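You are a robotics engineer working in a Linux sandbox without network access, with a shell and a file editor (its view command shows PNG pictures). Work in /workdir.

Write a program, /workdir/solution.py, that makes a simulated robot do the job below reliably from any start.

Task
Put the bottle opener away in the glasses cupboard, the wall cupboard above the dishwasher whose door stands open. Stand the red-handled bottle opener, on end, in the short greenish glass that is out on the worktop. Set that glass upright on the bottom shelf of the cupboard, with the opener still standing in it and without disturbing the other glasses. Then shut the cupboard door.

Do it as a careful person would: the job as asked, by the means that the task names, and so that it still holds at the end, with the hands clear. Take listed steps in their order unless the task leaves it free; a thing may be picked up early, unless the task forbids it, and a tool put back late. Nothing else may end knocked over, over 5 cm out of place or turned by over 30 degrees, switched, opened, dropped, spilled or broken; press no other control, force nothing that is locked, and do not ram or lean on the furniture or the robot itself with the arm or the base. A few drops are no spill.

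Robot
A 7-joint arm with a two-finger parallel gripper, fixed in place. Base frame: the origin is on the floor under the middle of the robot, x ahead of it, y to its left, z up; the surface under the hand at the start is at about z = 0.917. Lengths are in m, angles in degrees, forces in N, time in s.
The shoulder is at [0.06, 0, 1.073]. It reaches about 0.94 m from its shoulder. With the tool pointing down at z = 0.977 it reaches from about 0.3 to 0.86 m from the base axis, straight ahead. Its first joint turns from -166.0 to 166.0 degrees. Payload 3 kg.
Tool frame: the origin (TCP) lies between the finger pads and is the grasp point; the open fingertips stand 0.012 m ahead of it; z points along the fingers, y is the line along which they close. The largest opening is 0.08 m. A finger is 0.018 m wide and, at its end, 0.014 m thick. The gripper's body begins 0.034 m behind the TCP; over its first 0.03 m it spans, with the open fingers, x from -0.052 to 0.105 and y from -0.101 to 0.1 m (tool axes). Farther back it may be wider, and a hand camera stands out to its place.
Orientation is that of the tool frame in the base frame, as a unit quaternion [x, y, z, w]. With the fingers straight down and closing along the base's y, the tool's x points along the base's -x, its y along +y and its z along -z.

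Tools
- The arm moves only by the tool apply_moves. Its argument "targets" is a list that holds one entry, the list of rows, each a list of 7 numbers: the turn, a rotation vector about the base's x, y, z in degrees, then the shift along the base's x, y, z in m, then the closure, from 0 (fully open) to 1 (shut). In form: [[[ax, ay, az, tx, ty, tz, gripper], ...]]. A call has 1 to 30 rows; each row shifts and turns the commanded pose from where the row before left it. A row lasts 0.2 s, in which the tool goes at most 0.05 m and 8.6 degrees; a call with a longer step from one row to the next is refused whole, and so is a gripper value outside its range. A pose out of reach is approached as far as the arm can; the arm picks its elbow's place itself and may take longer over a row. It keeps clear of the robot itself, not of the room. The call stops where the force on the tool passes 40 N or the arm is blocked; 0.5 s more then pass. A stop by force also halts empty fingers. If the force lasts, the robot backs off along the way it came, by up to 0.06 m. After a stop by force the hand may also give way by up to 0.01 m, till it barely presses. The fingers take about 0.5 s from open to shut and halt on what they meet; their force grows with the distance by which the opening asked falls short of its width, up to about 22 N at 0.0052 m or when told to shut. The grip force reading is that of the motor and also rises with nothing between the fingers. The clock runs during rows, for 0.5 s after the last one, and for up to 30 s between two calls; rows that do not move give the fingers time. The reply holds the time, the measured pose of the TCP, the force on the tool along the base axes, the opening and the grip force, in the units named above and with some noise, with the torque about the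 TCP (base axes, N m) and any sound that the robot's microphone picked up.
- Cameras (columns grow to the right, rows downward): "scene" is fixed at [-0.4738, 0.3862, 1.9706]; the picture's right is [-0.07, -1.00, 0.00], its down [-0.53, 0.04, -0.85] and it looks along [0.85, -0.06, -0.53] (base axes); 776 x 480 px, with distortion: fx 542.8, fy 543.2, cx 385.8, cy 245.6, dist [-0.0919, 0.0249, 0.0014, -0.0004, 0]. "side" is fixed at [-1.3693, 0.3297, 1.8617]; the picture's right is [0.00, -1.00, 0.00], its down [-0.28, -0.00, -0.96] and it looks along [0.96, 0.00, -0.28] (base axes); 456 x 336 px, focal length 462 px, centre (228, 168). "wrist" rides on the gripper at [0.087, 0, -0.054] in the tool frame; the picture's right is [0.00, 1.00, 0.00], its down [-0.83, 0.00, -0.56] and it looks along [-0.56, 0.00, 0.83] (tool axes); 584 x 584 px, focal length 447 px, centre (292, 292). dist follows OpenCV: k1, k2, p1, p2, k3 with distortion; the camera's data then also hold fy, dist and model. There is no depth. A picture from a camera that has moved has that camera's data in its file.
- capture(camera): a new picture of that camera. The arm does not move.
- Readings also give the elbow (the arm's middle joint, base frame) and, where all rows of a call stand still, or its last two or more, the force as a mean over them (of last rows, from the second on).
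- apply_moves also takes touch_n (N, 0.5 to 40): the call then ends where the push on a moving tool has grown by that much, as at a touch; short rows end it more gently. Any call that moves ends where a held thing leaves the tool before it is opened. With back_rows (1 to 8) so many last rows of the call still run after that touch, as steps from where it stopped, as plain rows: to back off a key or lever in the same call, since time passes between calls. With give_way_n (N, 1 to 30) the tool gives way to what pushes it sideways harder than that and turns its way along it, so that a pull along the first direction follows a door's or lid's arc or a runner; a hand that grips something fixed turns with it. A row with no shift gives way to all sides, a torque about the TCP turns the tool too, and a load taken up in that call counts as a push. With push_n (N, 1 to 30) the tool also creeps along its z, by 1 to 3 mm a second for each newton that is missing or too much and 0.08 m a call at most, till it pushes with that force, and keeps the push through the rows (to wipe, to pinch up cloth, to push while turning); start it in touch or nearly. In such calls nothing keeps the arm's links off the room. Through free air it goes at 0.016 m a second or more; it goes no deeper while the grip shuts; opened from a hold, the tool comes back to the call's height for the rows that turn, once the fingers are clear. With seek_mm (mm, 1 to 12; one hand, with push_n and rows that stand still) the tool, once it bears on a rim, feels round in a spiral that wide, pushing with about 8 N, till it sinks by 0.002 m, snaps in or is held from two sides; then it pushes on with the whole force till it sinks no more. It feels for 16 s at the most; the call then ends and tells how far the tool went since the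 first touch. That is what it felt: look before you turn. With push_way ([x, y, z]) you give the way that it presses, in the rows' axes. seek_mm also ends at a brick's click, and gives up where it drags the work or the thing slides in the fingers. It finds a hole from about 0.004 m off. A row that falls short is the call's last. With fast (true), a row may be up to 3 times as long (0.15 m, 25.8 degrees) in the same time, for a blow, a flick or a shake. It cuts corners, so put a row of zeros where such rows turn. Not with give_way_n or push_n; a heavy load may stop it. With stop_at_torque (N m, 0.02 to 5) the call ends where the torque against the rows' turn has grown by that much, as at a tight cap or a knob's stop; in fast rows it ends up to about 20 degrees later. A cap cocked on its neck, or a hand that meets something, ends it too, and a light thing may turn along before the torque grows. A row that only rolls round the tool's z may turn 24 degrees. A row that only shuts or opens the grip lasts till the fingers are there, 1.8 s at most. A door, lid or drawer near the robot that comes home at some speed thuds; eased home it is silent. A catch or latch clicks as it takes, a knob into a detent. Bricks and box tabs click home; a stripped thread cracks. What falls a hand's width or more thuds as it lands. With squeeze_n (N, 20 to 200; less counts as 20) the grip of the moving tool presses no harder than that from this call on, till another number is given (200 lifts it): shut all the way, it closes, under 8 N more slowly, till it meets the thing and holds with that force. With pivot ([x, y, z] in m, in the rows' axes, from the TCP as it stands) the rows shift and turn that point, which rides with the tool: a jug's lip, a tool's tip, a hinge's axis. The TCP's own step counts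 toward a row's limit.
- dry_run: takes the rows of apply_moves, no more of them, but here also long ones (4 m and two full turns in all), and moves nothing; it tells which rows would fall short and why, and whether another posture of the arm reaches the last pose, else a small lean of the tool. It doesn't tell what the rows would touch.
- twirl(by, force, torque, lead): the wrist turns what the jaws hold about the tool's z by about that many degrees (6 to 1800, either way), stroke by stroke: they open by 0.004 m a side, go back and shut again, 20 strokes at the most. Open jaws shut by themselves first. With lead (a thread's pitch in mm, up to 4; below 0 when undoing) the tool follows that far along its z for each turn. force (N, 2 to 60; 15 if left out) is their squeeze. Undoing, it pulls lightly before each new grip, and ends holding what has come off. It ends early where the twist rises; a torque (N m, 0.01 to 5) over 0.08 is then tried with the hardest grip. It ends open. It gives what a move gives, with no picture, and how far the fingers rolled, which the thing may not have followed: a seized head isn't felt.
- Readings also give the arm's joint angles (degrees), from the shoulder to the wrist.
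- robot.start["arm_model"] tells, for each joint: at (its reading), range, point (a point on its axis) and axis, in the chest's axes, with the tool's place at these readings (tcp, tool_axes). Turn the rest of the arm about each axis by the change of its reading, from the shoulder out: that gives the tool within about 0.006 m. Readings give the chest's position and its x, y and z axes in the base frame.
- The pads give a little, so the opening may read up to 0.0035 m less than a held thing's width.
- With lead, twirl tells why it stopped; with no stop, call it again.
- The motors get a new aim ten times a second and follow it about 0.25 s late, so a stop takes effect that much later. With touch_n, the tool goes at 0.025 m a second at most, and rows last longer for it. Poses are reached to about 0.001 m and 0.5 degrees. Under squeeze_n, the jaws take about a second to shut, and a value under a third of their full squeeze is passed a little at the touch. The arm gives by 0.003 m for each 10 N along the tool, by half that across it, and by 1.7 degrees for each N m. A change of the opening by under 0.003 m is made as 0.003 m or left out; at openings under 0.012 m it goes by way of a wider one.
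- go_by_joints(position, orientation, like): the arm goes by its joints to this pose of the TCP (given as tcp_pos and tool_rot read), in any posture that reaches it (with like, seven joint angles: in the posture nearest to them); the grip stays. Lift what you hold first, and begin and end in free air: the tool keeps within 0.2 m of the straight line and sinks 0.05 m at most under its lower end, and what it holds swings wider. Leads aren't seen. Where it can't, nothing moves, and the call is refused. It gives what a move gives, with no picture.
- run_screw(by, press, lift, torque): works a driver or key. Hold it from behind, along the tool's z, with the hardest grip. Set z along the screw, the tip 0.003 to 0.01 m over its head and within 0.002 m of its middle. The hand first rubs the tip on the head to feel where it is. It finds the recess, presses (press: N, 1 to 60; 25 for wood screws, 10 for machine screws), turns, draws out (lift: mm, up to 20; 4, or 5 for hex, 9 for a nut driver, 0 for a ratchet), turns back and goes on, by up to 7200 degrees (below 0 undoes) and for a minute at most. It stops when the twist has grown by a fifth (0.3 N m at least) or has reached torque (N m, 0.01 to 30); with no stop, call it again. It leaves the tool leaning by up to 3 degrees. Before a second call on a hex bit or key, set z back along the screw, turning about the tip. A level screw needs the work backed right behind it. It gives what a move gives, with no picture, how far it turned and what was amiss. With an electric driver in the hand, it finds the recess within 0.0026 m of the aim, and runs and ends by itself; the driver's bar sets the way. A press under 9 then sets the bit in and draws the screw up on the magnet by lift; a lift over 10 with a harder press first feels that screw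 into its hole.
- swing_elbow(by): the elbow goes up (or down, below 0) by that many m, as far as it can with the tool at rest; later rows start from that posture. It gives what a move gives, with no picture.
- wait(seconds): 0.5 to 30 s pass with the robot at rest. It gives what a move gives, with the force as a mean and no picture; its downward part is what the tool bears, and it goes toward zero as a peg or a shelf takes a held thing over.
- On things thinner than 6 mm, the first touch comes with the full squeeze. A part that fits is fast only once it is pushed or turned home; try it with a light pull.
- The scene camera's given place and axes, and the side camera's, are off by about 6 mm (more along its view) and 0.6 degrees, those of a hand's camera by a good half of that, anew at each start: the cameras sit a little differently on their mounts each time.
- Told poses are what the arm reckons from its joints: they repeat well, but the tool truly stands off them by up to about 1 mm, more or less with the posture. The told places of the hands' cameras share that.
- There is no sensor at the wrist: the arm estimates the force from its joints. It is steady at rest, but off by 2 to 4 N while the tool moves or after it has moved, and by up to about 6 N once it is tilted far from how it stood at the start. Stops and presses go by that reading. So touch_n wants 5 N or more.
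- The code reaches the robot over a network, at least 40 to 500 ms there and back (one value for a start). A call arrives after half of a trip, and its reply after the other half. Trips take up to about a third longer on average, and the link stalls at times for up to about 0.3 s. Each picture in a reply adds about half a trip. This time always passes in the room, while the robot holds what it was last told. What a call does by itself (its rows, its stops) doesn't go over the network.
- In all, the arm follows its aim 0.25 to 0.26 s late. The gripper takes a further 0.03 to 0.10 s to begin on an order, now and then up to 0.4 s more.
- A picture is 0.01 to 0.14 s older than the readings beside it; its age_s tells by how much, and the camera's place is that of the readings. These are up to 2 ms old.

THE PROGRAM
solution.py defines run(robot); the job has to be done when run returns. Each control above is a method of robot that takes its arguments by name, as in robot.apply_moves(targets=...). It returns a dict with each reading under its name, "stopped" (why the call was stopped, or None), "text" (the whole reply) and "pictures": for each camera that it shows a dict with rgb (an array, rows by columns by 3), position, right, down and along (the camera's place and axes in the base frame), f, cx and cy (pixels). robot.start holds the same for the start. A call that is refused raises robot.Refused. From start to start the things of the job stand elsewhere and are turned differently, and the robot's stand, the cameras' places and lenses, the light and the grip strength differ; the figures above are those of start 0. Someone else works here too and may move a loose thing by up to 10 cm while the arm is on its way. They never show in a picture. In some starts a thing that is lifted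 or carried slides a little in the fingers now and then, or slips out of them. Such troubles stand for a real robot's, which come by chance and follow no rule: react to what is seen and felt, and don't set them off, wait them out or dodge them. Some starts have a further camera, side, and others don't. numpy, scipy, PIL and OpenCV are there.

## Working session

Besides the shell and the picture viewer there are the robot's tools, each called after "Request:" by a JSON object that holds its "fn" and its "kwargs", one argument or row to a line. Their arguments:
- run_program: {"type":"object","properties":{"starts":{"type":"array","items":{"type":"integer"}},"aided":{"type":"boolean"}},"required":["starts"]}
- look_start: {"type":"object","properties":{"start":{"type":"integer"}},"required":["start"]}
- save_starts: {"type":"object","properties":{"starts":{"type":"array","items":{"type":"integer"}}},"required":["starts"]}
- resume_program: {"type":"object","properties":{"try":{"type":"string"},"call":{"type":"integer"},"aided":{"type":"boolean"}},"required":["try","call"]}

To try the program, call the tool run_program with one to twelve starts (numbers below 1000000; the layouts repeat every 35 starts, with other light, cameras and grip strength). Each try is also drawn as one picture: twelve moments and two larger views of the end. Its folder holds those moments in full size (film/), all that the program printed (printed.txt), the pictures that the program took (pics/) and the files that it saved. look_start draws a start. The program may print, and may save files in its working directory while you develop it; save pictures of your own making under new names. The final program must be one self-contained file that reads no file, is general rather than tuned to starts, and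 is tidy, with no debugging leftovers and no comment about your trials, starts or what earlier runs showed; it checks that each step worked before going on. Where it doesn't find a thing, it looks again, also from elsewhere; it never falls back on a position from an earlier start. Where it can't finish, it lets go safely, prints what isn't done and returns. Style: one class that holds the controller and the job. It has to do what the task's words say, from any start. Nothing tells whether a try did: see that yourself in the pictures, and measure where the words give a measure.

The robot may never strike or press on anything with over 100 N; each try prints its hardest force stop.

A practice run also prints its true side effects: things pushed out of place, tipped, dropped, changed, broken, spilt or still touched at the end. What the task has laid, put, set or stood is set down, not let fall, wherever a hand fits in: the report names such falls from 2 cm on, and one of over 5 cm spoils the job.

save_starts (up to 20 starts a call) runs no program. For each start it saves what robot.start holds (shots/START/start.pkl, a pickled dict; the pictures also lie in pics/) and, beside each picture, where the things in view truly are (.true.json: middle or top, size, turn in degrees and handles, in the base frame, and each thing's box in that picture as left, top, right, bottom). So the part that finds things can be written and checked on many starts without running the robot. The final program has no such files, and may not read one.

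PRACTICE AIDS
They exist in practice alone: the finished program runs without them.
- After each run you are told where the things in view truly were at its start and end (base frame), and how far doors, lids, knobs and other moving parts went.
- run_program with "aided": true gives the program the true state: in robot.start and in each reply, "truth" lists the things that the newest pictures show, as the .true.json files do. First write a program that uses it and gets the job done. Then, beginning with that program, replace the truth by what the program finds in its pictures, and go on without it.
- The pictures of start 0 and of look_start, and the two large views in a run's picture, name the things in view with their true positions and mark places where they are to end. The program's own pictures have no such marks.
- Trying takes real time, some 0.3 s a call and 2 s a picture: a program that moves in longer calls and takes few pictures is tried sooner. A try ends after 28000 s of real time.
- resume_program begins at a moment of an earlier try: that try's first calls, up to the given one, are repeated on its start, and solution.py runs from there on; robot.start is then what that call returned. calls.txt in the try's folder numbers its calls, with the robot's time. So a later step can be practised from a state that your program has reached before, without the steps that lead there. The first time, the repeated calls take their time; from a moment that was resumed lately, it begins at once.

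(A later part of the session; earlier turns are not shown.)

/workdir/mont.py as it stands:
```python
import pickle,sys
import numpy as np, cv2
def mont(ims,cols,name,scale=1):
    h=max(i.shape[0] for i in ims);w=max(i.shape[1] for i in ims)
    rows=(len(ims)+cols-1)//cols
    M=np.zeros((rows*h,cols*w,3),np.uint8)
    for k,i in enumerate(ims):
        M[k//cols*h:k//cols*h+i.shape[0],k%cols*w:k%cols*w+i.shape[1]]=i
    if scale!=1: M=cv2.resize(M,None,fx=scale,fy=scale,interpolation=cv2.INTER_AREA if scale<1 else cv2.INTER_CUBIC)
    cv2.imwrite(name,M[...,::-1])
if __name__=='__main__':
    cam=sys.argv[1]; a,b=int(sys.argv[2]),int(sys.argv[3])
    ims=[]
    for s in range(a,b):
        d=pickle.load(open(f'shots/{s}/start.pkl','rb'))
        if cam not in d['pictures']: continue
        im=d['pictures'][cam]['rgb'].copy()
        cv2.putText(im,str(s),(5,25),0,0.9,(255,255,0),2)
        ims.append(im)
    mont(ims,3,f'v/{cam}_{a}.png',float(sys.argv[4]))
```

View /workdir/v/scene_0.png

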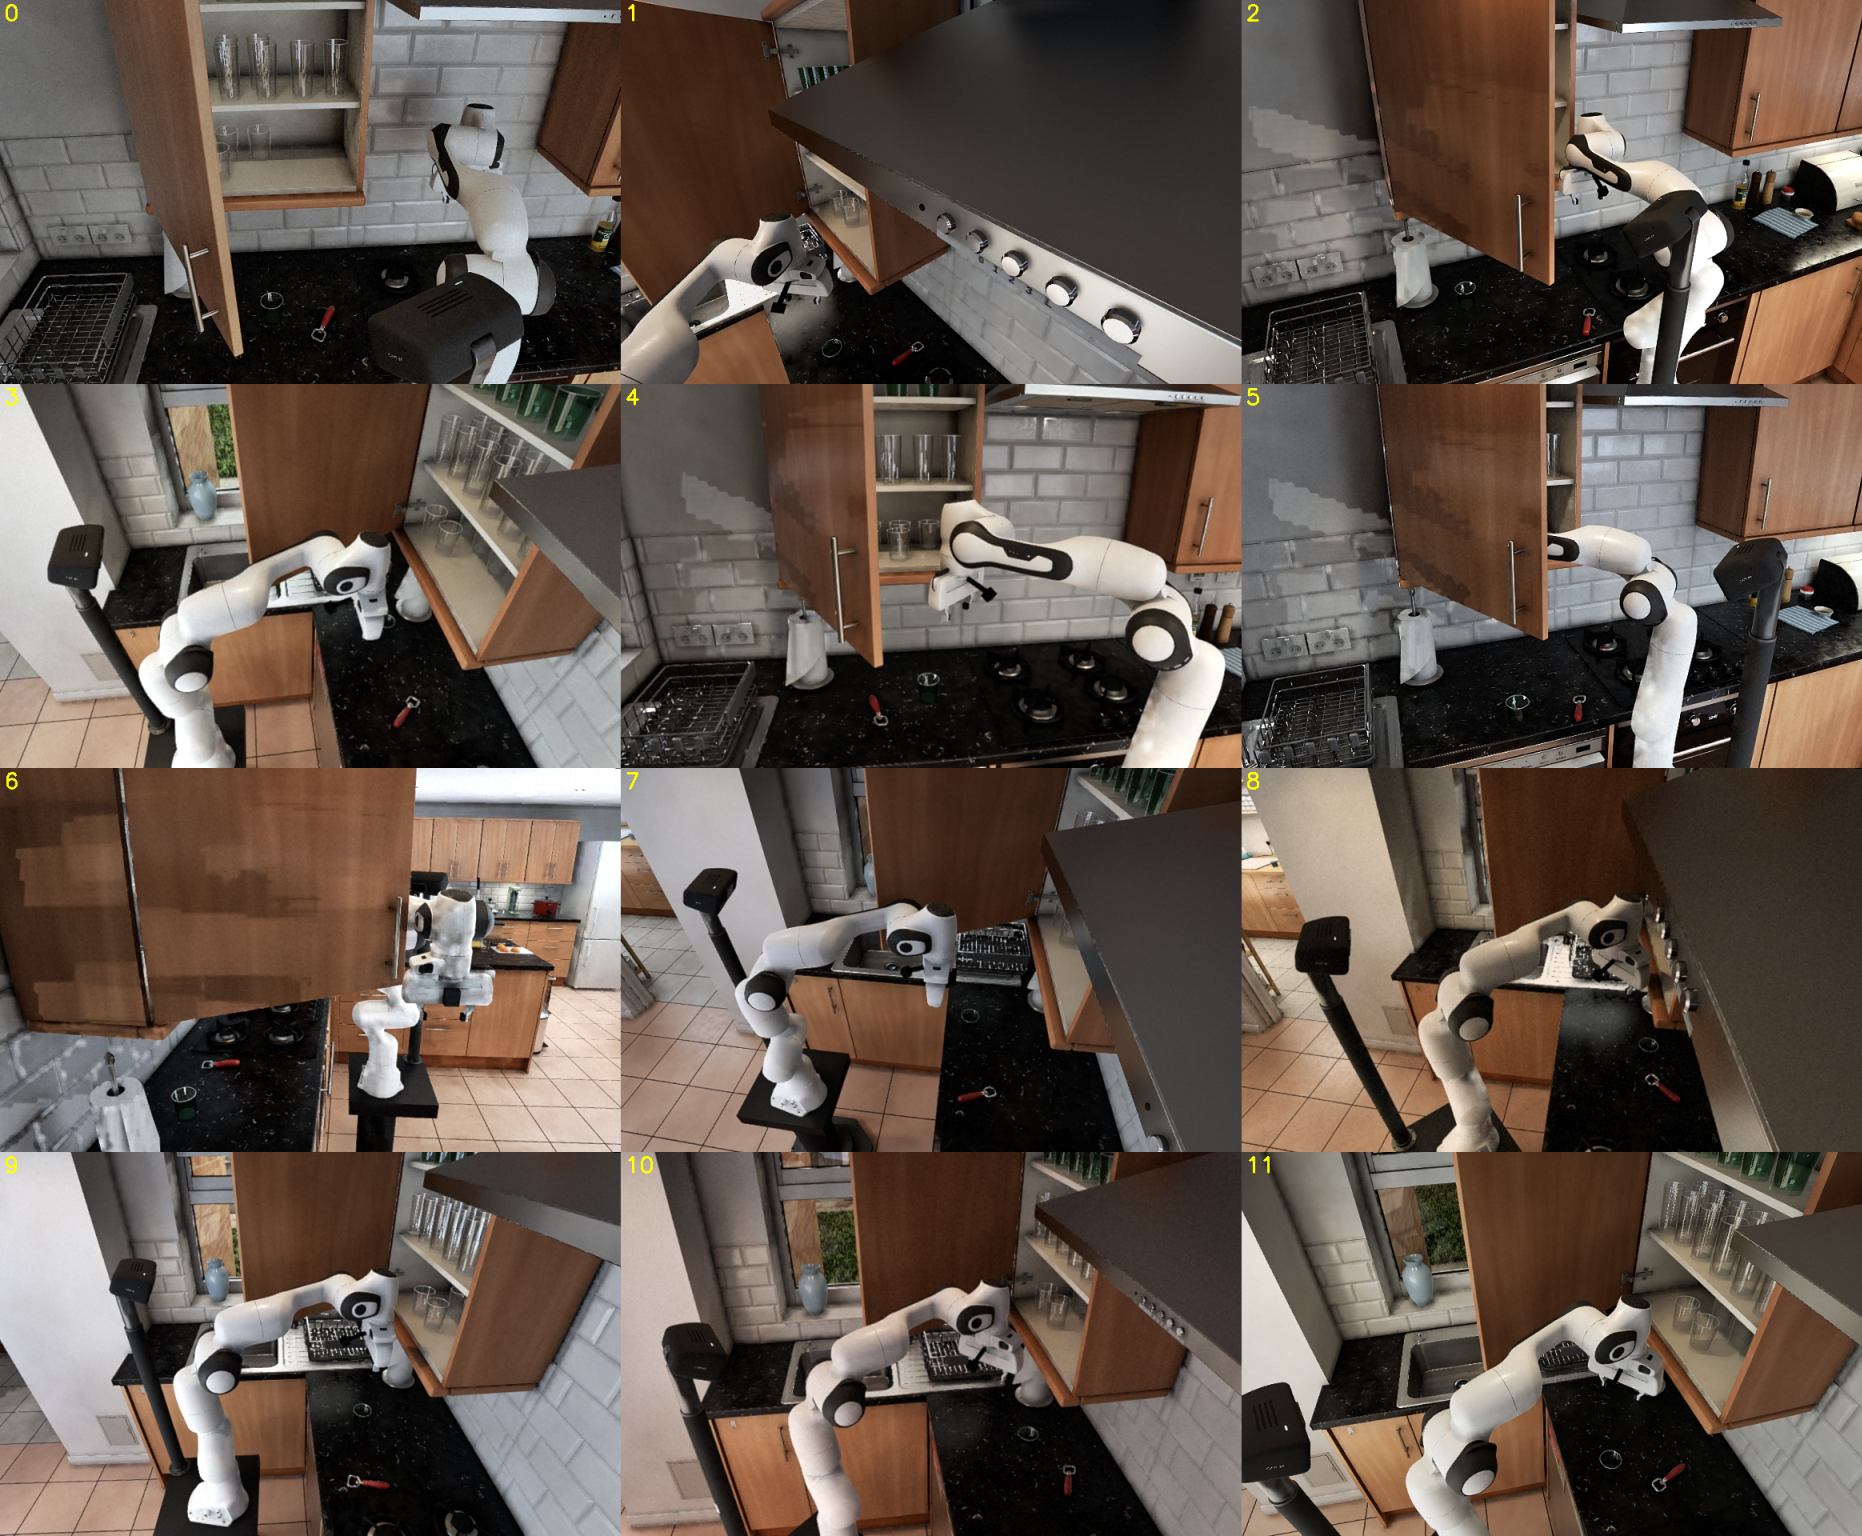

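View /workdir/v/scene_12.png

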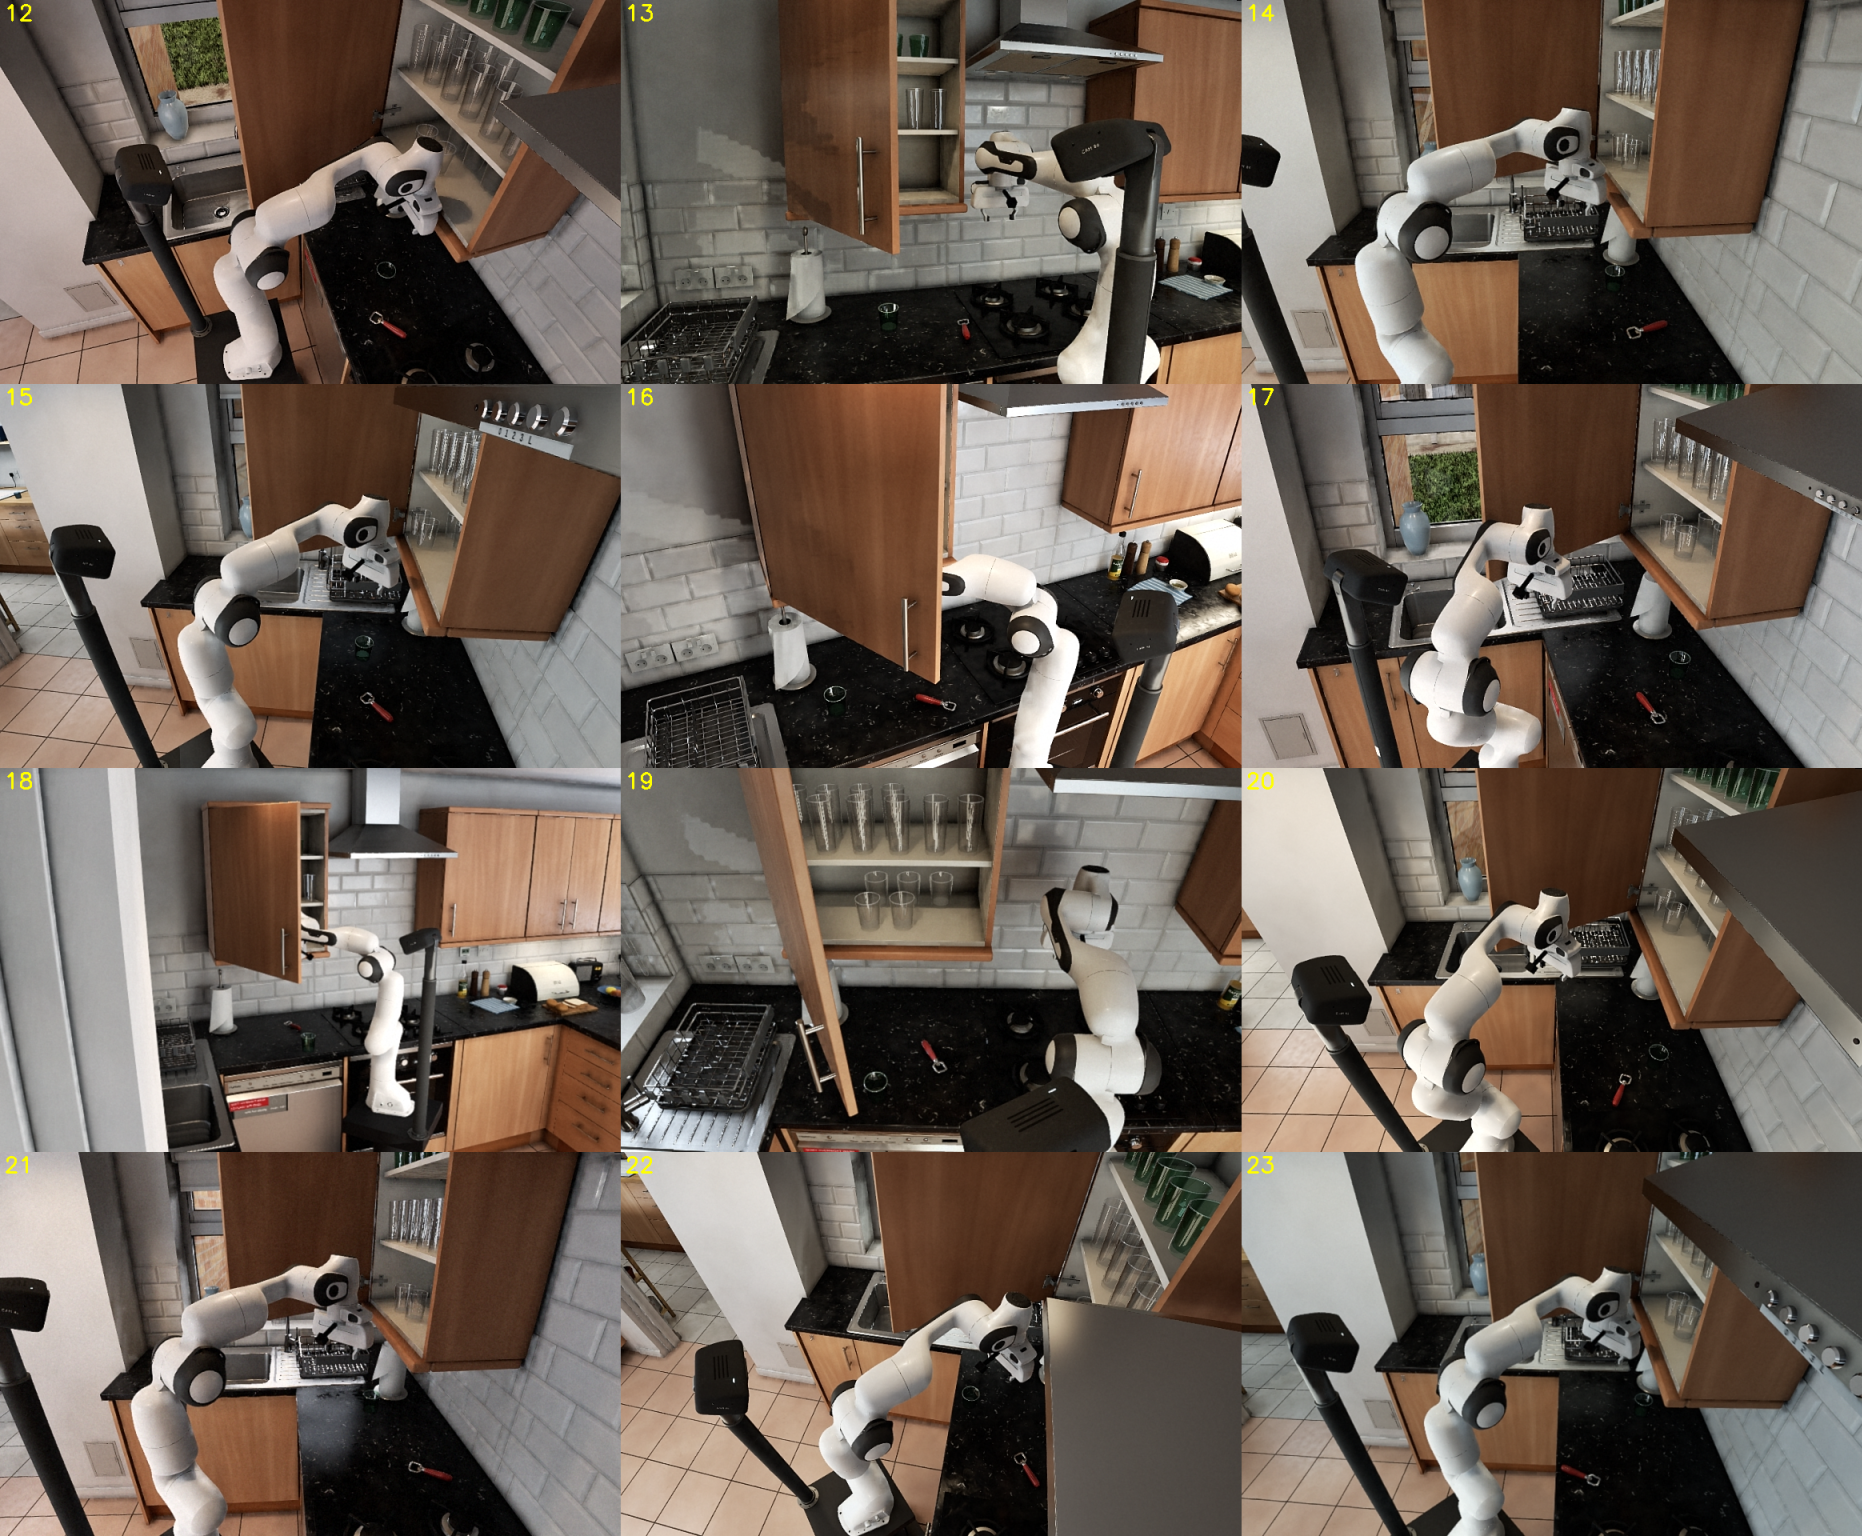

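View /workdir/v/side_0.png

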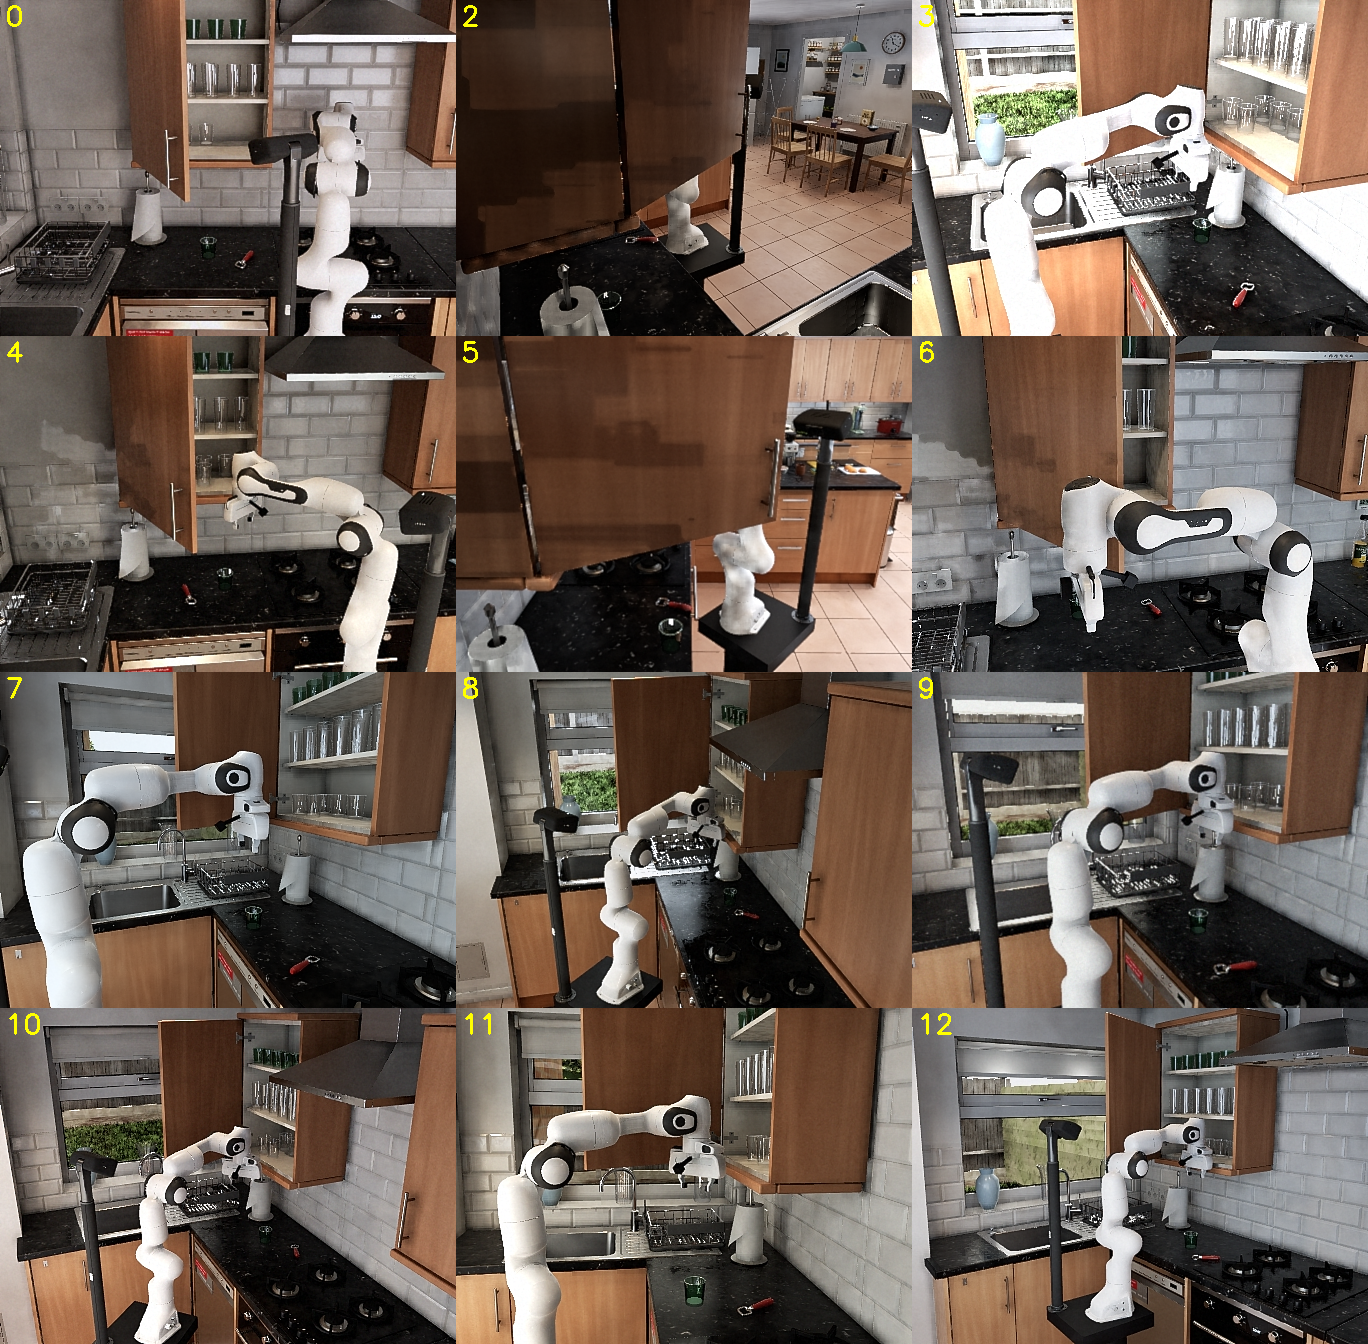

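```bash
cd /workdir; cat > truth.py <<'E'
import pickle,json,sys,os,glob
import numpy as np
def things(s):
    t={}
    for f in glob.glob(f'shots/{s}/pics/*.true.json'):
        for x in json.load(open(f))['things']: t.setdefault(x['name'],x)
    return t
def kframe(t):
    dr=t['glasses cupboard door']; p=np.array(dr['pivot'][:2]); c=np.array(dr['centre'][:2])
    a=np.degrees(np.arctan2(*(c-p)[::-1]))
    a0=np.degrees(np.arctan2(0.611-0.753,0.278-0.533))
    yaw=(a-a0+180)%360-180
    yaw=round(yaw/5)*5
    return p,yaw
def toK(p,yaw,q):
    c,s=np.cos(np.radians(yaw)),np.sin(np.radians(yaw))
    d=np.array(q[:2])-p
    return np.array([c*d[0]+s*d[1],-s*d[0]+c*d[1]])
if __name__=='__main__':
  np.set_printoptions(precision=3,suppress=True,floatmode='fixed',sign=' ')
  for s in range(35):
    d=pickle.load(open(f'shots/{s}/start.pkl','rb')); t=things(s)
    p,yaw=kframe(t); K=lambda q:toK(p,yaw,q)
    o=t['bottle opener'];g=t['green glass']
    sh=K([0.06,0])
    print('%2d'%s,'%4d'%yaw,'base',K([0,0]),'tcp',K(d['tcp_pos']),'O',K(o['centre']),'%4d'%((o['yaw']-yaw+180)%360-180),'G',K(g['centre']),'r %.2f %.2f'%(np.hypot(o['centre'][0]-.06,o['centre'][1]),np.hypot(g['centre'][0]-.06,g['centre'][1])),'rshelf %.2f'%np.linalg.norm(sh-[0.12,-0.40]),np.array(d['joint angles']).round().astype(int))
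  names=set()
  for s in range(40):
    t=things(s);p,yaw=kframe(t)
    for n,x in t.items():
        if n not in names:
            names.add(n); print(s,n,toK(p,yaw,x.get('centre',x.get('top'))),{k:v for k,v in x.items() if k!='name'})
E
python3 truth.py
```

```text
 0    0 base [-0.533 -0.753] tcp [ 0.023 -0.885] O [-0.070 -0.479]  153 G [-0.030 -0.316] r 0.49 0.62 rshelf 0.69 [-10  -6  -4  90   0  95 -14]
 1  -45 base [-0.633 -0.803] tcp [-0.174 -0.460] O [ 0.098 -0.590]    0 G [-0.130 -0.429] r 0.71 0.57 rshelf 0.80 [-4 -6 -5 90 -1 95 -9]
 2    0 base [-0.533 -0.653] tcp [-0.086 -0.593] O [-0.224 -0.536]  -32 G [ 0.023 -0.184] r 0.28 0.68 rshelf 0.64 [  1 -27   6 111   3  96   6]
 3    0 base [-0.783 -0.503] tcp [-0.223 -0.388] O [-0.049 -0.488]   42 G [-0.029 -0.136] r 0.67 0.79 rshelf 0.85 [ 8 -6  4 90  0 95 13]
 4  -45 base [-0.583 -0.903] tcp [-0.195 -0.481] O [-0.071 -0.260] -166 G [-0.021 -0.430] r 0.76 0.67 rshelf 0.81 [ 1 -6  2 90  0 95  2]
 5  -45 base [-0.533 -0.653] tcp [-0.108 -0.270] O [-0.234 -0.486]  -25 G [-0.231 -0.285] r 0.29 0.42 rshelf 0.65 [ 1 -6 -4 90  0 95 -3]
 6  -90 base [-0.533 -0.753] tcp [-0.602 -0.185] O [ 0.079 -0.533]    9 G [ 0.095 -0.253] r 0.63 0.77 rshelf 0.72 [ 7 -6  1 90  0 95  8]
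 7    0 base [-0.883 -0.503] tcp [-0.319 -0.407] O [-0.161 -0.517]   22 G [-0.198 -0.213] r 0.66 0.69 rshelf 0.95 [ 9 -6  2 90  0 95 11]
 8  -45 base [-0.583 -0.703] tcp [-0.103 -0.391] O [ 0.100 -0.482]  133 G [ 0.052 -0.344] r 0.66 0.67 rshelf 0.71 [ -8  -6  -4  90   0  95 -13]
 9    0 base [-0.683 -0.503] tcp [-0.123 -0.388] O [-0.131 -0.574]  164 G [-0.099 -0.297] r 0.50 0.56 rshelf 0.75 [ 8 -6  4 90  0 95 13]
10  -45 base [-0.683 -0.602] tcp [-0.159 -0.381] O [ 0.111 -0.487]   65 G [ 0.016 -0.322] r 0.76 0.70 rshelf 0.78 [-21  -6  -3  90   0  95 -24]
11  -45 base [-0.683 -0.602] tcp [-0.159 -0.383] O [ 0.032 -0.465] -157 G [-0.161 -0.395] r 0.68 0.51 rshelf 0.78 [-20  -6  -4  90   0  95 -25]
12    0 base [-0.633 -0.453] tcp [-0.063 -0.397] O [-0.128 -0.551]  125 G [-0.067 -0.375] r 0.46 0.51 rshelf 0.70 [ 6 -6  0 90  0 95  6]
13    0 base [-0.633 -0.753] tcp [-0.064 -0.689] O [-0.082 -0.567]  -11 G [-0.009 -0.310] r 0.53 0.72 rshelf 0.78 [ 6 -6  1 90  0 95  7]
14  -45 base [-0.583 -0.703] tcp [-0.122 -0.364] O [ 0.113 -0.465] -168 G [ 0.059 -0.237] r 0.68 0.73 rshelf 0.71 [-4 -6 -5 90 -1 95 -9]
15  -45 base [-0.583 -0.703] tcp [-0.144 -0.335] O [-0.083 -0.493]  129 G [-0.122 -0.240] r 0.49 0.59 rshelf 0.71 [-2 -6 -3 90  0 95 -5]
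16  -45 base [-0.533 -0.653] tcp [-0.121 -0.255] O [-0.182 -0.438] -133 G [-0.081 -0.124] r 0.35 0.64 rshelf 0.65 [ 3 -6 -4 90  0 95 -1]
17  -45 base [-0.583 -0.603] tcp [-0.376 -0.335] O [-0.041 -0.447]  -78 G [ 0.122 -0.307] r 0.51 0.71 rshelf 0.68 [ 10 -45  -1 124   0 102  10]
18  -45 base [-0.583 -0.703] tcp [-0.125 -0.360] O [ 0.076 -0.407]   17 G [-0.242 -0.397] r 0.67 0.40 rshelf 0.71 [-4 -6 -5 90  0 95 -9]
19    0 base [-0.533 -0.753] tcp [ 0.034 -0.834] O [-0.041 -0.426] -151 G [-0.195 -0.254] r 0.54 0.57 rshelf 0.69 [-4 -6 -5 90  0 95 -9]
20  -45 base [-0.583 -0.703] tcp [-0.329 -0.330] O [-0.082 -0.543]   60 G [ 0.070 -0.435] r 0.47 0.65 rshelf 0.71 [  6 -27   4 111   2  96  10]
21  -45 base [-0.633 -0.753] tcp [-0.173 -0.413] O [ 0.122 -0.540]  144 G [ 0.014 -0.157] r 0.73 0.82 rshelf 0.78 [-4 -6 -5 90  0 95 -9]
22  -45 base [-0.583 -0.703] tcp [-0.152 -0.325] O [ 0.018 -0.486]  124 G [-0.229 -0.235] r 0.59 0.53 rshelf 0.71 [ 0 -6 -4 90  0 95 -4]
23  -45 base [-0.583 -0.703] tcp [-0.139 -0.340] O [-0.211 -0.523]  -22 G [ 0.051 -0.211] r 0.36 0.74 rshelf 0.71 [-2 -6 -4 90  0 95 -6]
24    0 base [-0.633 -0.653] tcp [-0.060 -0.632] O [-0.178 -0.408]  -66 G [ 0.063 -0.266] r 0.46 0.74 rshelf 0.74 [ 0 -6  3 90  0 95  2]
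25  -90 base [-0.533 -0.753] tcp [-0.660 -0.196] O [-0.106 -0.546]   33 G [-0.106 -0.216] r 0.45 0.64 rshelf 0.72 [14 -6  1 90  0 95 14]
26    0 base [-0.683 -0.503] tcp [-0.124 -0.379] O [-0.187 -0.424]  179 G [-0.098 -0.330] r 0.44 0.55 rshelf 0.75 [13 -6  1 90  0 95 14]
27    0 base [-0.783 -0.503] tcp [-0.223 -0.619] O [-0.182 -0.386]  -38 G [-0.064 -0.121] r 0.55 0.76 rshelf 0.85 [ -8  -6  -4  90   0  95 -13]
28  -45 base [-0.583 -0.703] tcp [-0.151 -0.327] O [-0.007 -0.386]  154 G [-0.107 -0.211] r 0.60 0.62 rshelf 0.71 [-2 -6 -2 90  0 95 -4]
29  -45 base [-0.583 -0.803] tcp [-0.137 -0.444] O [ 0.100 -0.571]  -12 G [ 0.026 -0.374] r 0.67 0.69 rshelf 0.75 [-3 -6 -4 90  0 95 -7]
30  -45 base [-0.633 -0.653] tcp [-0.148 -0.351] O [-0.237 -0.329]  -95 G [ 0.025 -0.337] r 0.45 0.67 rshelf 0.74 [-10  -6  -5  90   0  95 -14]
31  -45 base [-0.683 -0.602] tcp [-0.167 -0.362] O [ 0.076 -0.395]  157 G [-0.185 -0.349] r 0.74 0.50 rshelf 0.78 [-18  -6  -4  90   0  95 -22]
32    0 base [-0.533 -0.653] tcp [-0.086 -0.593] O [-0.021 -0.476]   59 G [ 0.031 -0.188] r 0.49 0.69 rshelf 0.64 [  2 -27   5 111   2  96   6]
33    0 base [-0.633 -0.553] tcp [-0.060 -0.562] O [-0.141 -0.353]  -42 G [-0.090 -0.190] r 0.48 0.60 rshelf 0.71 [ 0 -6  0 90  0 95 -1]
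34    0 base [-0.833 -0.553] tcp [-0.275 -0.677] O [-0.129 -0.266]  175 G [-0.101 -0.504] r 0.71 0.67 rshelf 0.91 [ -9  -6  -5  90   0  95 -14]
0 bottle opener [-0.070 -0.479] {'centre': [0.463, 0.274, 0.922], 'size': [0.14, 0.041, 0.023], 'yaw': 153.0, 'tilt': 0, 'foot_top_z': [0.91, 0.933], 'handles': [[0.491, 0.26, 0.921]]}
0 green glass [-0.030 -0.316] {'centre': [0.503, 0.437, 0.95], 'size': [0.072, 0.07, 0.08], 'yaw': 8.0, 'tilt': 0, 'foot_top_z': [0.91, 0.99]}
0 glasses cupboard bottom shelf [ 0.163 -0.291] {'top': [0.696, 0.462, 1.364], 'size': [0.55, 0.243], 'yaw': -90.0}
0 glasses cupboard door [-0.255 -0.142] {'centre': [0.278, 0.611, 1.705], 'handles': [[0.048, 0.537, 1.48]], 'moves': 'turns', 'axis': [0.0, 0.0, -1.0], 'pivot': [0.533, 0.753, 1.347], 'now': 62.0, 'shut_open': [0.0, 105.0]}
0 back left burner cap [ 0.122 -0.748] {'centre': [0.655, 0.005, 0.94], 'size': [0.066, 0.066, 0.008], 'yaw': -90.0, 'tilt': 0, 'foot_top_z': [0.936, 0.944], 'box': [394, 174, 462, 238]}
0 back left pan support [ 0.122 -0.748] {'centre': [0.655, 0.005, 0.938], 'size': [0.183, 0.183, 0.047], 'yaw': -90.0, 'tilt': 0, 'foot_top_z': [0.915, 0.962], 'box': [338, 111, 520, 275]}
0 front left pan support [-0.118 -0.773] {'centre': [0.415, -0.02, 0.938], 'size': [0.183, 0.183, 0.047], 'yaw': -90.0, 'tilt': 0, 'foot_top_z': [0.915, 0.962], 'box': [353, 0, 525, 33]}
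0 front right burner cap [-0.063 -1.063] {'centre': [0.47, -0.31, 0.94], 'size': [0.078, 0.078, 0.008], 'yaw': -90.0, 'tilt': 0, 'foot_top_z': [0.936, 0.944], 'box': [15, 0, 113, 42]}
0 back right burner cap [ 0.132 -1.053] {'centre': [0.665, -0.3, 0.94], 'size': [0.066, 0.066, 0.008], 'yaw': -90.0, 'tilt': 0, 'foot_top_z': [0.936, 0.944], 'box': [92, 185, 160, 247]}
0 front right pan support [-0.063 -1.063] {'centre': [0.47, -0.31, 0.938], 'size': [0.183, 0.183, 0.047], 'yaw': -90.0, 'tilt': 0, 'foot_top_z': [0.915, 0.962], 'box': [0, 0, 179, 103]}
0 back right pan support [ 0.132 -1.053] {'centre': [0.665, -0.3, 0.938], 'size': [0.183, 0.183, 0.047], 'yaw': -90.0, 'tilt': 0, 'foot_top_z': [0.915, 0.962], 'box': [32, 123, 216, 283]}
1 water glass [ 0.093 -0.269] {'centre': [0.89, -0.136, 1.412], 'size': [0.072, 0.07, 0.095], 'yaw': -120.0, 'tilt': 0, 'foot_top_z': [1.364, 1.459]}
2 front left burner cap [-0.118 -0.773] {'centre': [0.415, -0.12, 0.94], 'size': [0.09, 0.09, 0.008], 'yaw': -90.0, 'tilt': 0, 'foot_top_z': [0.936, 0.944], 'box': [24, 0, 137, 119]}
5 tall glass [ 0.088 -0.238] {'centre': [0.733, -0.146, 1.67], 'size': [0.064, 0.062, 0.14], 'yaw': -134.0, 'tilt': 0, 'foot_top_z': [1.6, 1.74]}
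5 kitchen roll [ 0.127 -0.018] {'centre': [0.916, -0.017, 1.043], 'size': [0.135, 0.139, 0.23], 'yaw': -135.0, 'tilt': 0, 'foot_top_z': [0.928, 1.158], 'box': [224, 347, 363, 584]}
```

```bash
cd /workdir; python3 mont.py wrist 0 35 1 ; python3 - <<'E'
import pickle,cv2
from mont import mont
ims=[]
for s in range(35):
    d=pickle.load(open(f'shots/{s}/start.pkl','rb'))
    im=d['pictures']['wrist']['rgb'].copy()
    im=cv2.resize(im,(270,270),interpolation=cv2.INTER_AREA)
    cv2.putText(im,str(s),(5,25),0,0.7,(255,255,0),2)
    ims.append(im)
    if s<8: print({k:(v if k!='rgb' else v.shape) for k,v in d['pictures']['wrist'].items()})
mont(ims,7,'v/wr.png')
E
```

```text
{'position': array([ 0.4689, -0.1311,  1.359 ]), 'right': array([-4.e-04,  1.e+00, -4.e-04]), 'down': array([8.268e-01, 5.000e-04, 5.624e-01]), 'along': array([ 5.624e-01, -2.000e-04, -8.268e-01]), 'f': 447.1, 'cx': 292.0, 'cy': 292.0, 'age_s': 0.034, 'rgb': (584, 584, 3)}
{'position': array([ 0.4794, -0.0823,  1.3586]), 'right': array([-1.6e-03,  1.0e+00,  1.0e-04]), 'down': array([0.8282, 0.0014, 0.5604]), 'along': array([ 0.5604,  0.001 , -0.8282]), 'f': 447.1, 'cx': 292.0, 'cy': 292.0, 'age_s': 0.041, 'rgb': (584, 584, 3)}
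{'position': array([0.3599, 0.0614, 1.3591]), 'right': array([-0.0016,  1.    , -0.0012]), 'down': array([0.8262, 0.002 , 0.5634]), 'along': array([ 5.634e-01, -1.000e-04, -8.262e-01]), 'f': 447.1, 'cx': 292.0, 'cy': 292.0, 'age_s': 0.035, 'rgb': (584, 584, 3)}
{'position': array([0.4726, 0.1156, 1.3587]), 'right': array([1.e-03, 1.e+00, 1.e-04]), 'down': array([ 0.8276, -0.0009,  0.5612]), 'along': array([ 5.612e-01, -5.000e-04, -8.276e-01]), 'f': 447.1, 'cx': 292.0, 'cy': 292.0, 'age_s': 0.044, 'rgb': (584, 584, 3)}
{'position': array([0.485 , 0.0238, 1.3585]), 'right': array([-1.7e-03,  1.0e+00,  1.0e-04]), 'down': array([0.8267, 0.0013, 0.5627]), 'along': array([ 0.5627,  0.0011, -0.8267]), 'f': 447.1, 'cx': 292.0, 'cy': 292.0, 'age_s': 0.036, 'rgb': (584, 584, 3)}
{'position': array([ 0.4853, -0.0303,  1.359 ]), 'right': array([-1.3e-03,  1.0e+00,  1.0e-04]), 'down': array([0.8283, 0.001 , 0.5603]), 'along': array([ 5.603e-01,  8.000e-04, -8.283e-01]), 'f': 447.1, 'cx': 292.0, 'cy': 292.0, 'age_s': 0.051, 'rgb': (584, 584, 3)}
{'position': array([0.4822, 0.0685, 1.359 ]), 'right': array([-2.e-04,  1.e+00,  6.e-04]), 'down': array([ 8.262e-01, -3.000e-04,  5.634e-01]), 'along': array([ 5.634e-01,  7.000e-04, -8.262e-01]), 'f': 447.1, 'cx': 292.0, 'cy': 292.0, 'age_s': 0.036, 'rgb': (584, 584, 3)}
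{'position': array([0.4781, 0.0967, 1.3596]), 'right': array([-0.0014,  1.    ,  0.0013]), 'down': array([8.265e-01, 4.000e-04, 5.629e-01]), 'along': array([ 0.5629,  0.0018, -0.8265]), 'f': 447.1, 'cx': 292.0, 'cy': 292.0, 'age_s': 0.032, 'rgb': (584, 584, 3)}
```

View /workdir/v/wr.png

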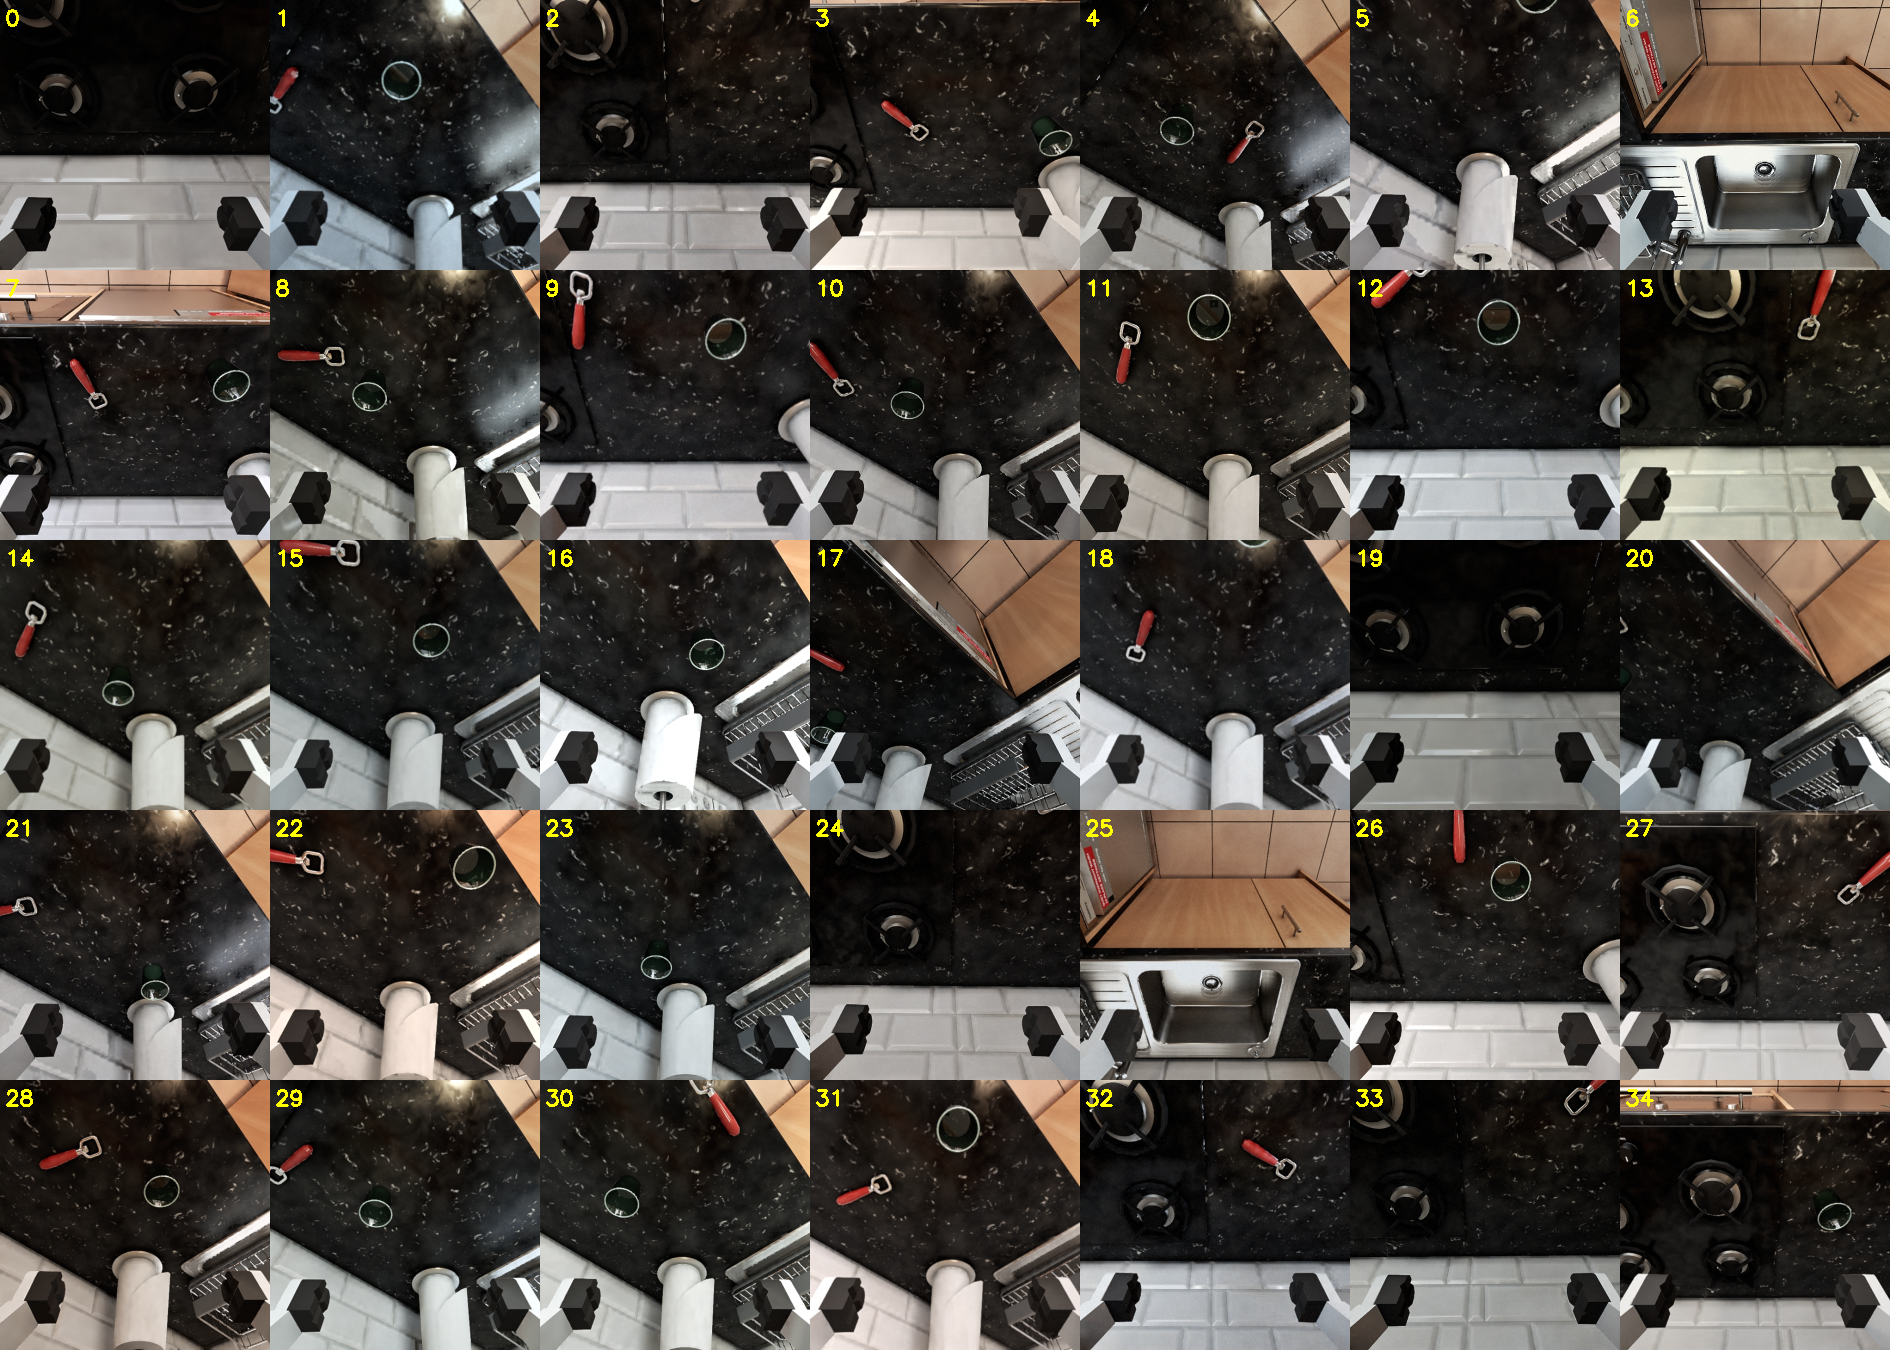

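```bash
cd /workdir
python3 - <<'E'
from truth import *
np.set_printoptions(precision=3,suppress=True,floatmode='fixed',sign=' ')
import collections
C=collections.defaultdict(list)
for s in range(40):
    t=things(s);p,yaw=kframe(t)
    for f in glob.glob(f'shots/{s}/pics/*.true.json'):
        for x in json.load(open(f))['things']:
            if x['name'] in('water glass','kitchen roll') or x['name'] not in ('tall glass','bottle opener','green glass') and 'burner' not in x['name'] and 'pan s' not in x['name']:
                c=x.get('centre',x.get('top'))
                C[(x['name'],tuple(np.round(toK(p,yaw,c),2)),c[2])].append(s)
for k,v in C.items(): print(k[0],np.array(k[1]),k[2],sorted(set(v)))
def dh(q):
    q=np.radians([q[0],q[1],q[2],-q[3],q[4],180-q[5],q[6]+45])
    A=[0,0,0,.0825,-.0825,0,.088];D=[0,0,.316,0,.384,0,0];AL=np.radians([0,-90,90,90,-90,90,90])
    T=np.eye(4);T[:3,3]=[.06,0,1.073];Ts=[]
    for a,d,al,t in zip(A,D,AL,q):
        c,s,ca,sa=np.cos(t),np.sin(t),np.cos(al),np.sin(al)
        T=T@np.array([[c,-s,0,a],[s*ca,c*ca,-sa,-d*sa],[s*sa,c*sa,ca,d*ca],[0,0,0,1]]);Ts.append(T)
    return Ts
np.set_printoptions(precision=4)
for s in [0,2,6,17,10]:
    d=pickle.load(open(f'shots/{s}/start.pkl','rb'));m=d['arm_model']
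    Ts=dh(m['at']);T=Ts[-1]
    print(T[:3,:3].T@(np.array(d['tcp_pos'])-T[:3,3]), (T[:3,:3].T@np.array(m['tool_axes']).T).ravel(), Ts[3][:3,3]-d['elbow'])
print(d['arm_model'])
E
```

```text
glasses cupboard bottom shelf [ 0.160 -0.290] 1.364 [0, 3, 4, 7, 9, 10, 11, 12, 17, 19, 20, 25, 26, 27, 31, 34, 35, 36, 38, 39]
glasses cupboard door [-0.260 -0.140] 1.705 [0, 2, 3, 4, 6, 7, 9, 12, 13, 17, 19, 24, 25, 26, 27, 32, 33, 34, 35, 37, 38, 39]
glasses cupboard door [-0.250 -0.140] 1.705 [1, 5, 8, 10, 11, 14, 15, 16, 18, 20, 21, 22, 23, 28, 29, 30, 31, 36]
water glass [ 0.090 -0.270] 1.412 [1, 36]
water glass [ 0.090 -0.170] 1.412 [1, 36]
water glass [ 0.090 -0.180] 1.412 [3, 12, 38]
water glass [ 0.090 -0.090] 1.412 [3, 38]
water glass [ 0.090 -0.350] 1.412 [4, 39]
water glass [ 0.220 -0.460] 1.412 [4, 39]
water glass [ 0.220 -0.360] 1.412 [4, 39]
water glass [ 0.090 -0.210] 1.412 [5, 9, 21, 29, 31]
water glass [ 0.090 -0.110] 1.412 [5, 29, 31]
kitchen roll [ 0.130 -0.020] 1.043 [5, 16]
water glass [ 0.090 -0.250] 1.412 [8, 24, 39]
water glass [ 0.090 -0.150] 1.412 [8, 22]
water glass [ 0.090 -0.310] 1.412 [9]
water glass [ 0.220 -0.320] 1.412 [9, 29, 31]
water glass [ 0.220 -0.220] 1.412 [9, 31]
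water glass [ 0.090 -0.240] 1.412 [10, 11]
water glass [ 0.090 -0.140] 1.412 [10]
water glass [ 0.220 -0.250] 1.412 [10]
water glass [ 0.090 -0.330] 1.412 [11]
water glass [ 0.220 -0.340] 1.412 [11]
water glass [ 0.220 -0.240] 1.412 [11]
water glass [ 0.090 -0.280] 1.412 [12]
water glass [ 0.220 -0.390] 1.412 [12]
water glass [ 0.220 -0.290] 1.412 [12]
water glass [ 0.220 -0.190] 1.412 [12]
water glass [ 0.090 -0.200] 1.412 [14, 26]
water glass [ 0.090 -0.100] 1.412 [14]
water glass [ 0.220 -0.110] 1.412 [14]
water glass [ 0.060 -0.150] 1.412 [15]
water glass [ 0.060 -0.050] 1.412 [15]
water glass [ 0.190 -0.160] 1.412 [15]
water glass [ 0.190 -0.060] 1.412 [15]
water glass [ 0.090 -0.230] 1.412 [16, 23]
water glass [ 0.090 -0.130] 1.412 [16]
water glass [ 0.220 -0.440] 1.412 [19]
water glass [ 0.090 -0.300] 1.412 [21, 26]
water glass [ 0.220 -0.210] 1.412 [21, 26]
water glass [ 0.090 -0.320] 1.412 [23]
water glass [ 0.220 -0.410] 1.412 [26]
water glass [ 0.220 -0.310] 1.412 [26]
water glass [ 0.090 -0.260] 1.412 [30]
water glass [ 0.090 -0.160] 1.412 [30]
water glass [ 0.220 -0.170] 1.412 [30]
water glass [ 0.220 -0.430] 1.412 [32]
water glass [ 0.220 -0.380] 1.412 [36]
[-0.0000  0.0001  0.2069] [-0.7071 -0.7071  0.0001  0.7071 -0.7071 -0.0000  0.0001  0.0001  1.0000] [ 0.0003  0.0003 -0.0003]
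[ 0.0001  0.0000  0.2070] [-0.7070 -0.7072 -0.0000  0.7072 -0.7070  0.0000 -0.0000  0.0000  1.0000] [-0.0002 -0.0005 -0.0005]
[ 0.0000  0.0001  0.2069] [-0.7070 -0.7072 -0.0000  0.7072 -0.7070 -0.0001  0.0001 -0.0001  1.0000] [-0.0000  0.0002 -0.0003]
[ 0.0001 -0.0000  0.2070] [-0.7070 -0.7072 -0.0000  0.7072 -0.7070  0.0000 -0.0000  0.0000  1.0000] [-0.0003  0.0002 -0.0004]
[ 0.0001  0.0000  0.2068] [-0.7071 -0.7071 -0.0000  0.7071 -0.7071  0.0001 -0.0001  0.0000  1.0000] [ 0.0004 -0.0004 -0.0004]
{'at': [-21.28, -5.74, -3.06, 90.47, -0.3, 95.28, -24.33], 'range': [[-164.0, 164.0], [-99.0, 99.0], [-164.0, 164.0], [6.0, 174.0], [-164.0, 164.0], [-33.0, 179.0], [-209.0, 119.0]], 'point': [[0.06, 0.0, 0.0], [0.06, 0.0, 0.0], [0.0306, 0.0115, 0.3144], [0.1053, -0.0224, 0.3227], [0.4466, -0.1773, 0.44], [0.4466, -0.1773, 0.44], [0.5268, -0.2136, 0.333]], 'axis': [[0.0, 0.0, 1.0], [0.3629, 0.9318, 0.0], [-0.0932, 0.0363, 0.995], [0.4119, 0.9112, 0.0053], [0.9072, -0.4106, 0.0917], [0.4123, 0.911, 0.0001], [-0.0003, 0.0002, -1.0]], 'slides': [False, False, False, False, False, False, False], 'tcp': [0.5267, -0.2136, 0.233], 'tool_axes': [[-1.0, 0.0004, 0.0003], [0.0004, 1.0, 0.0002], [-0.0003, 0.0002, -1.0]]}
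```

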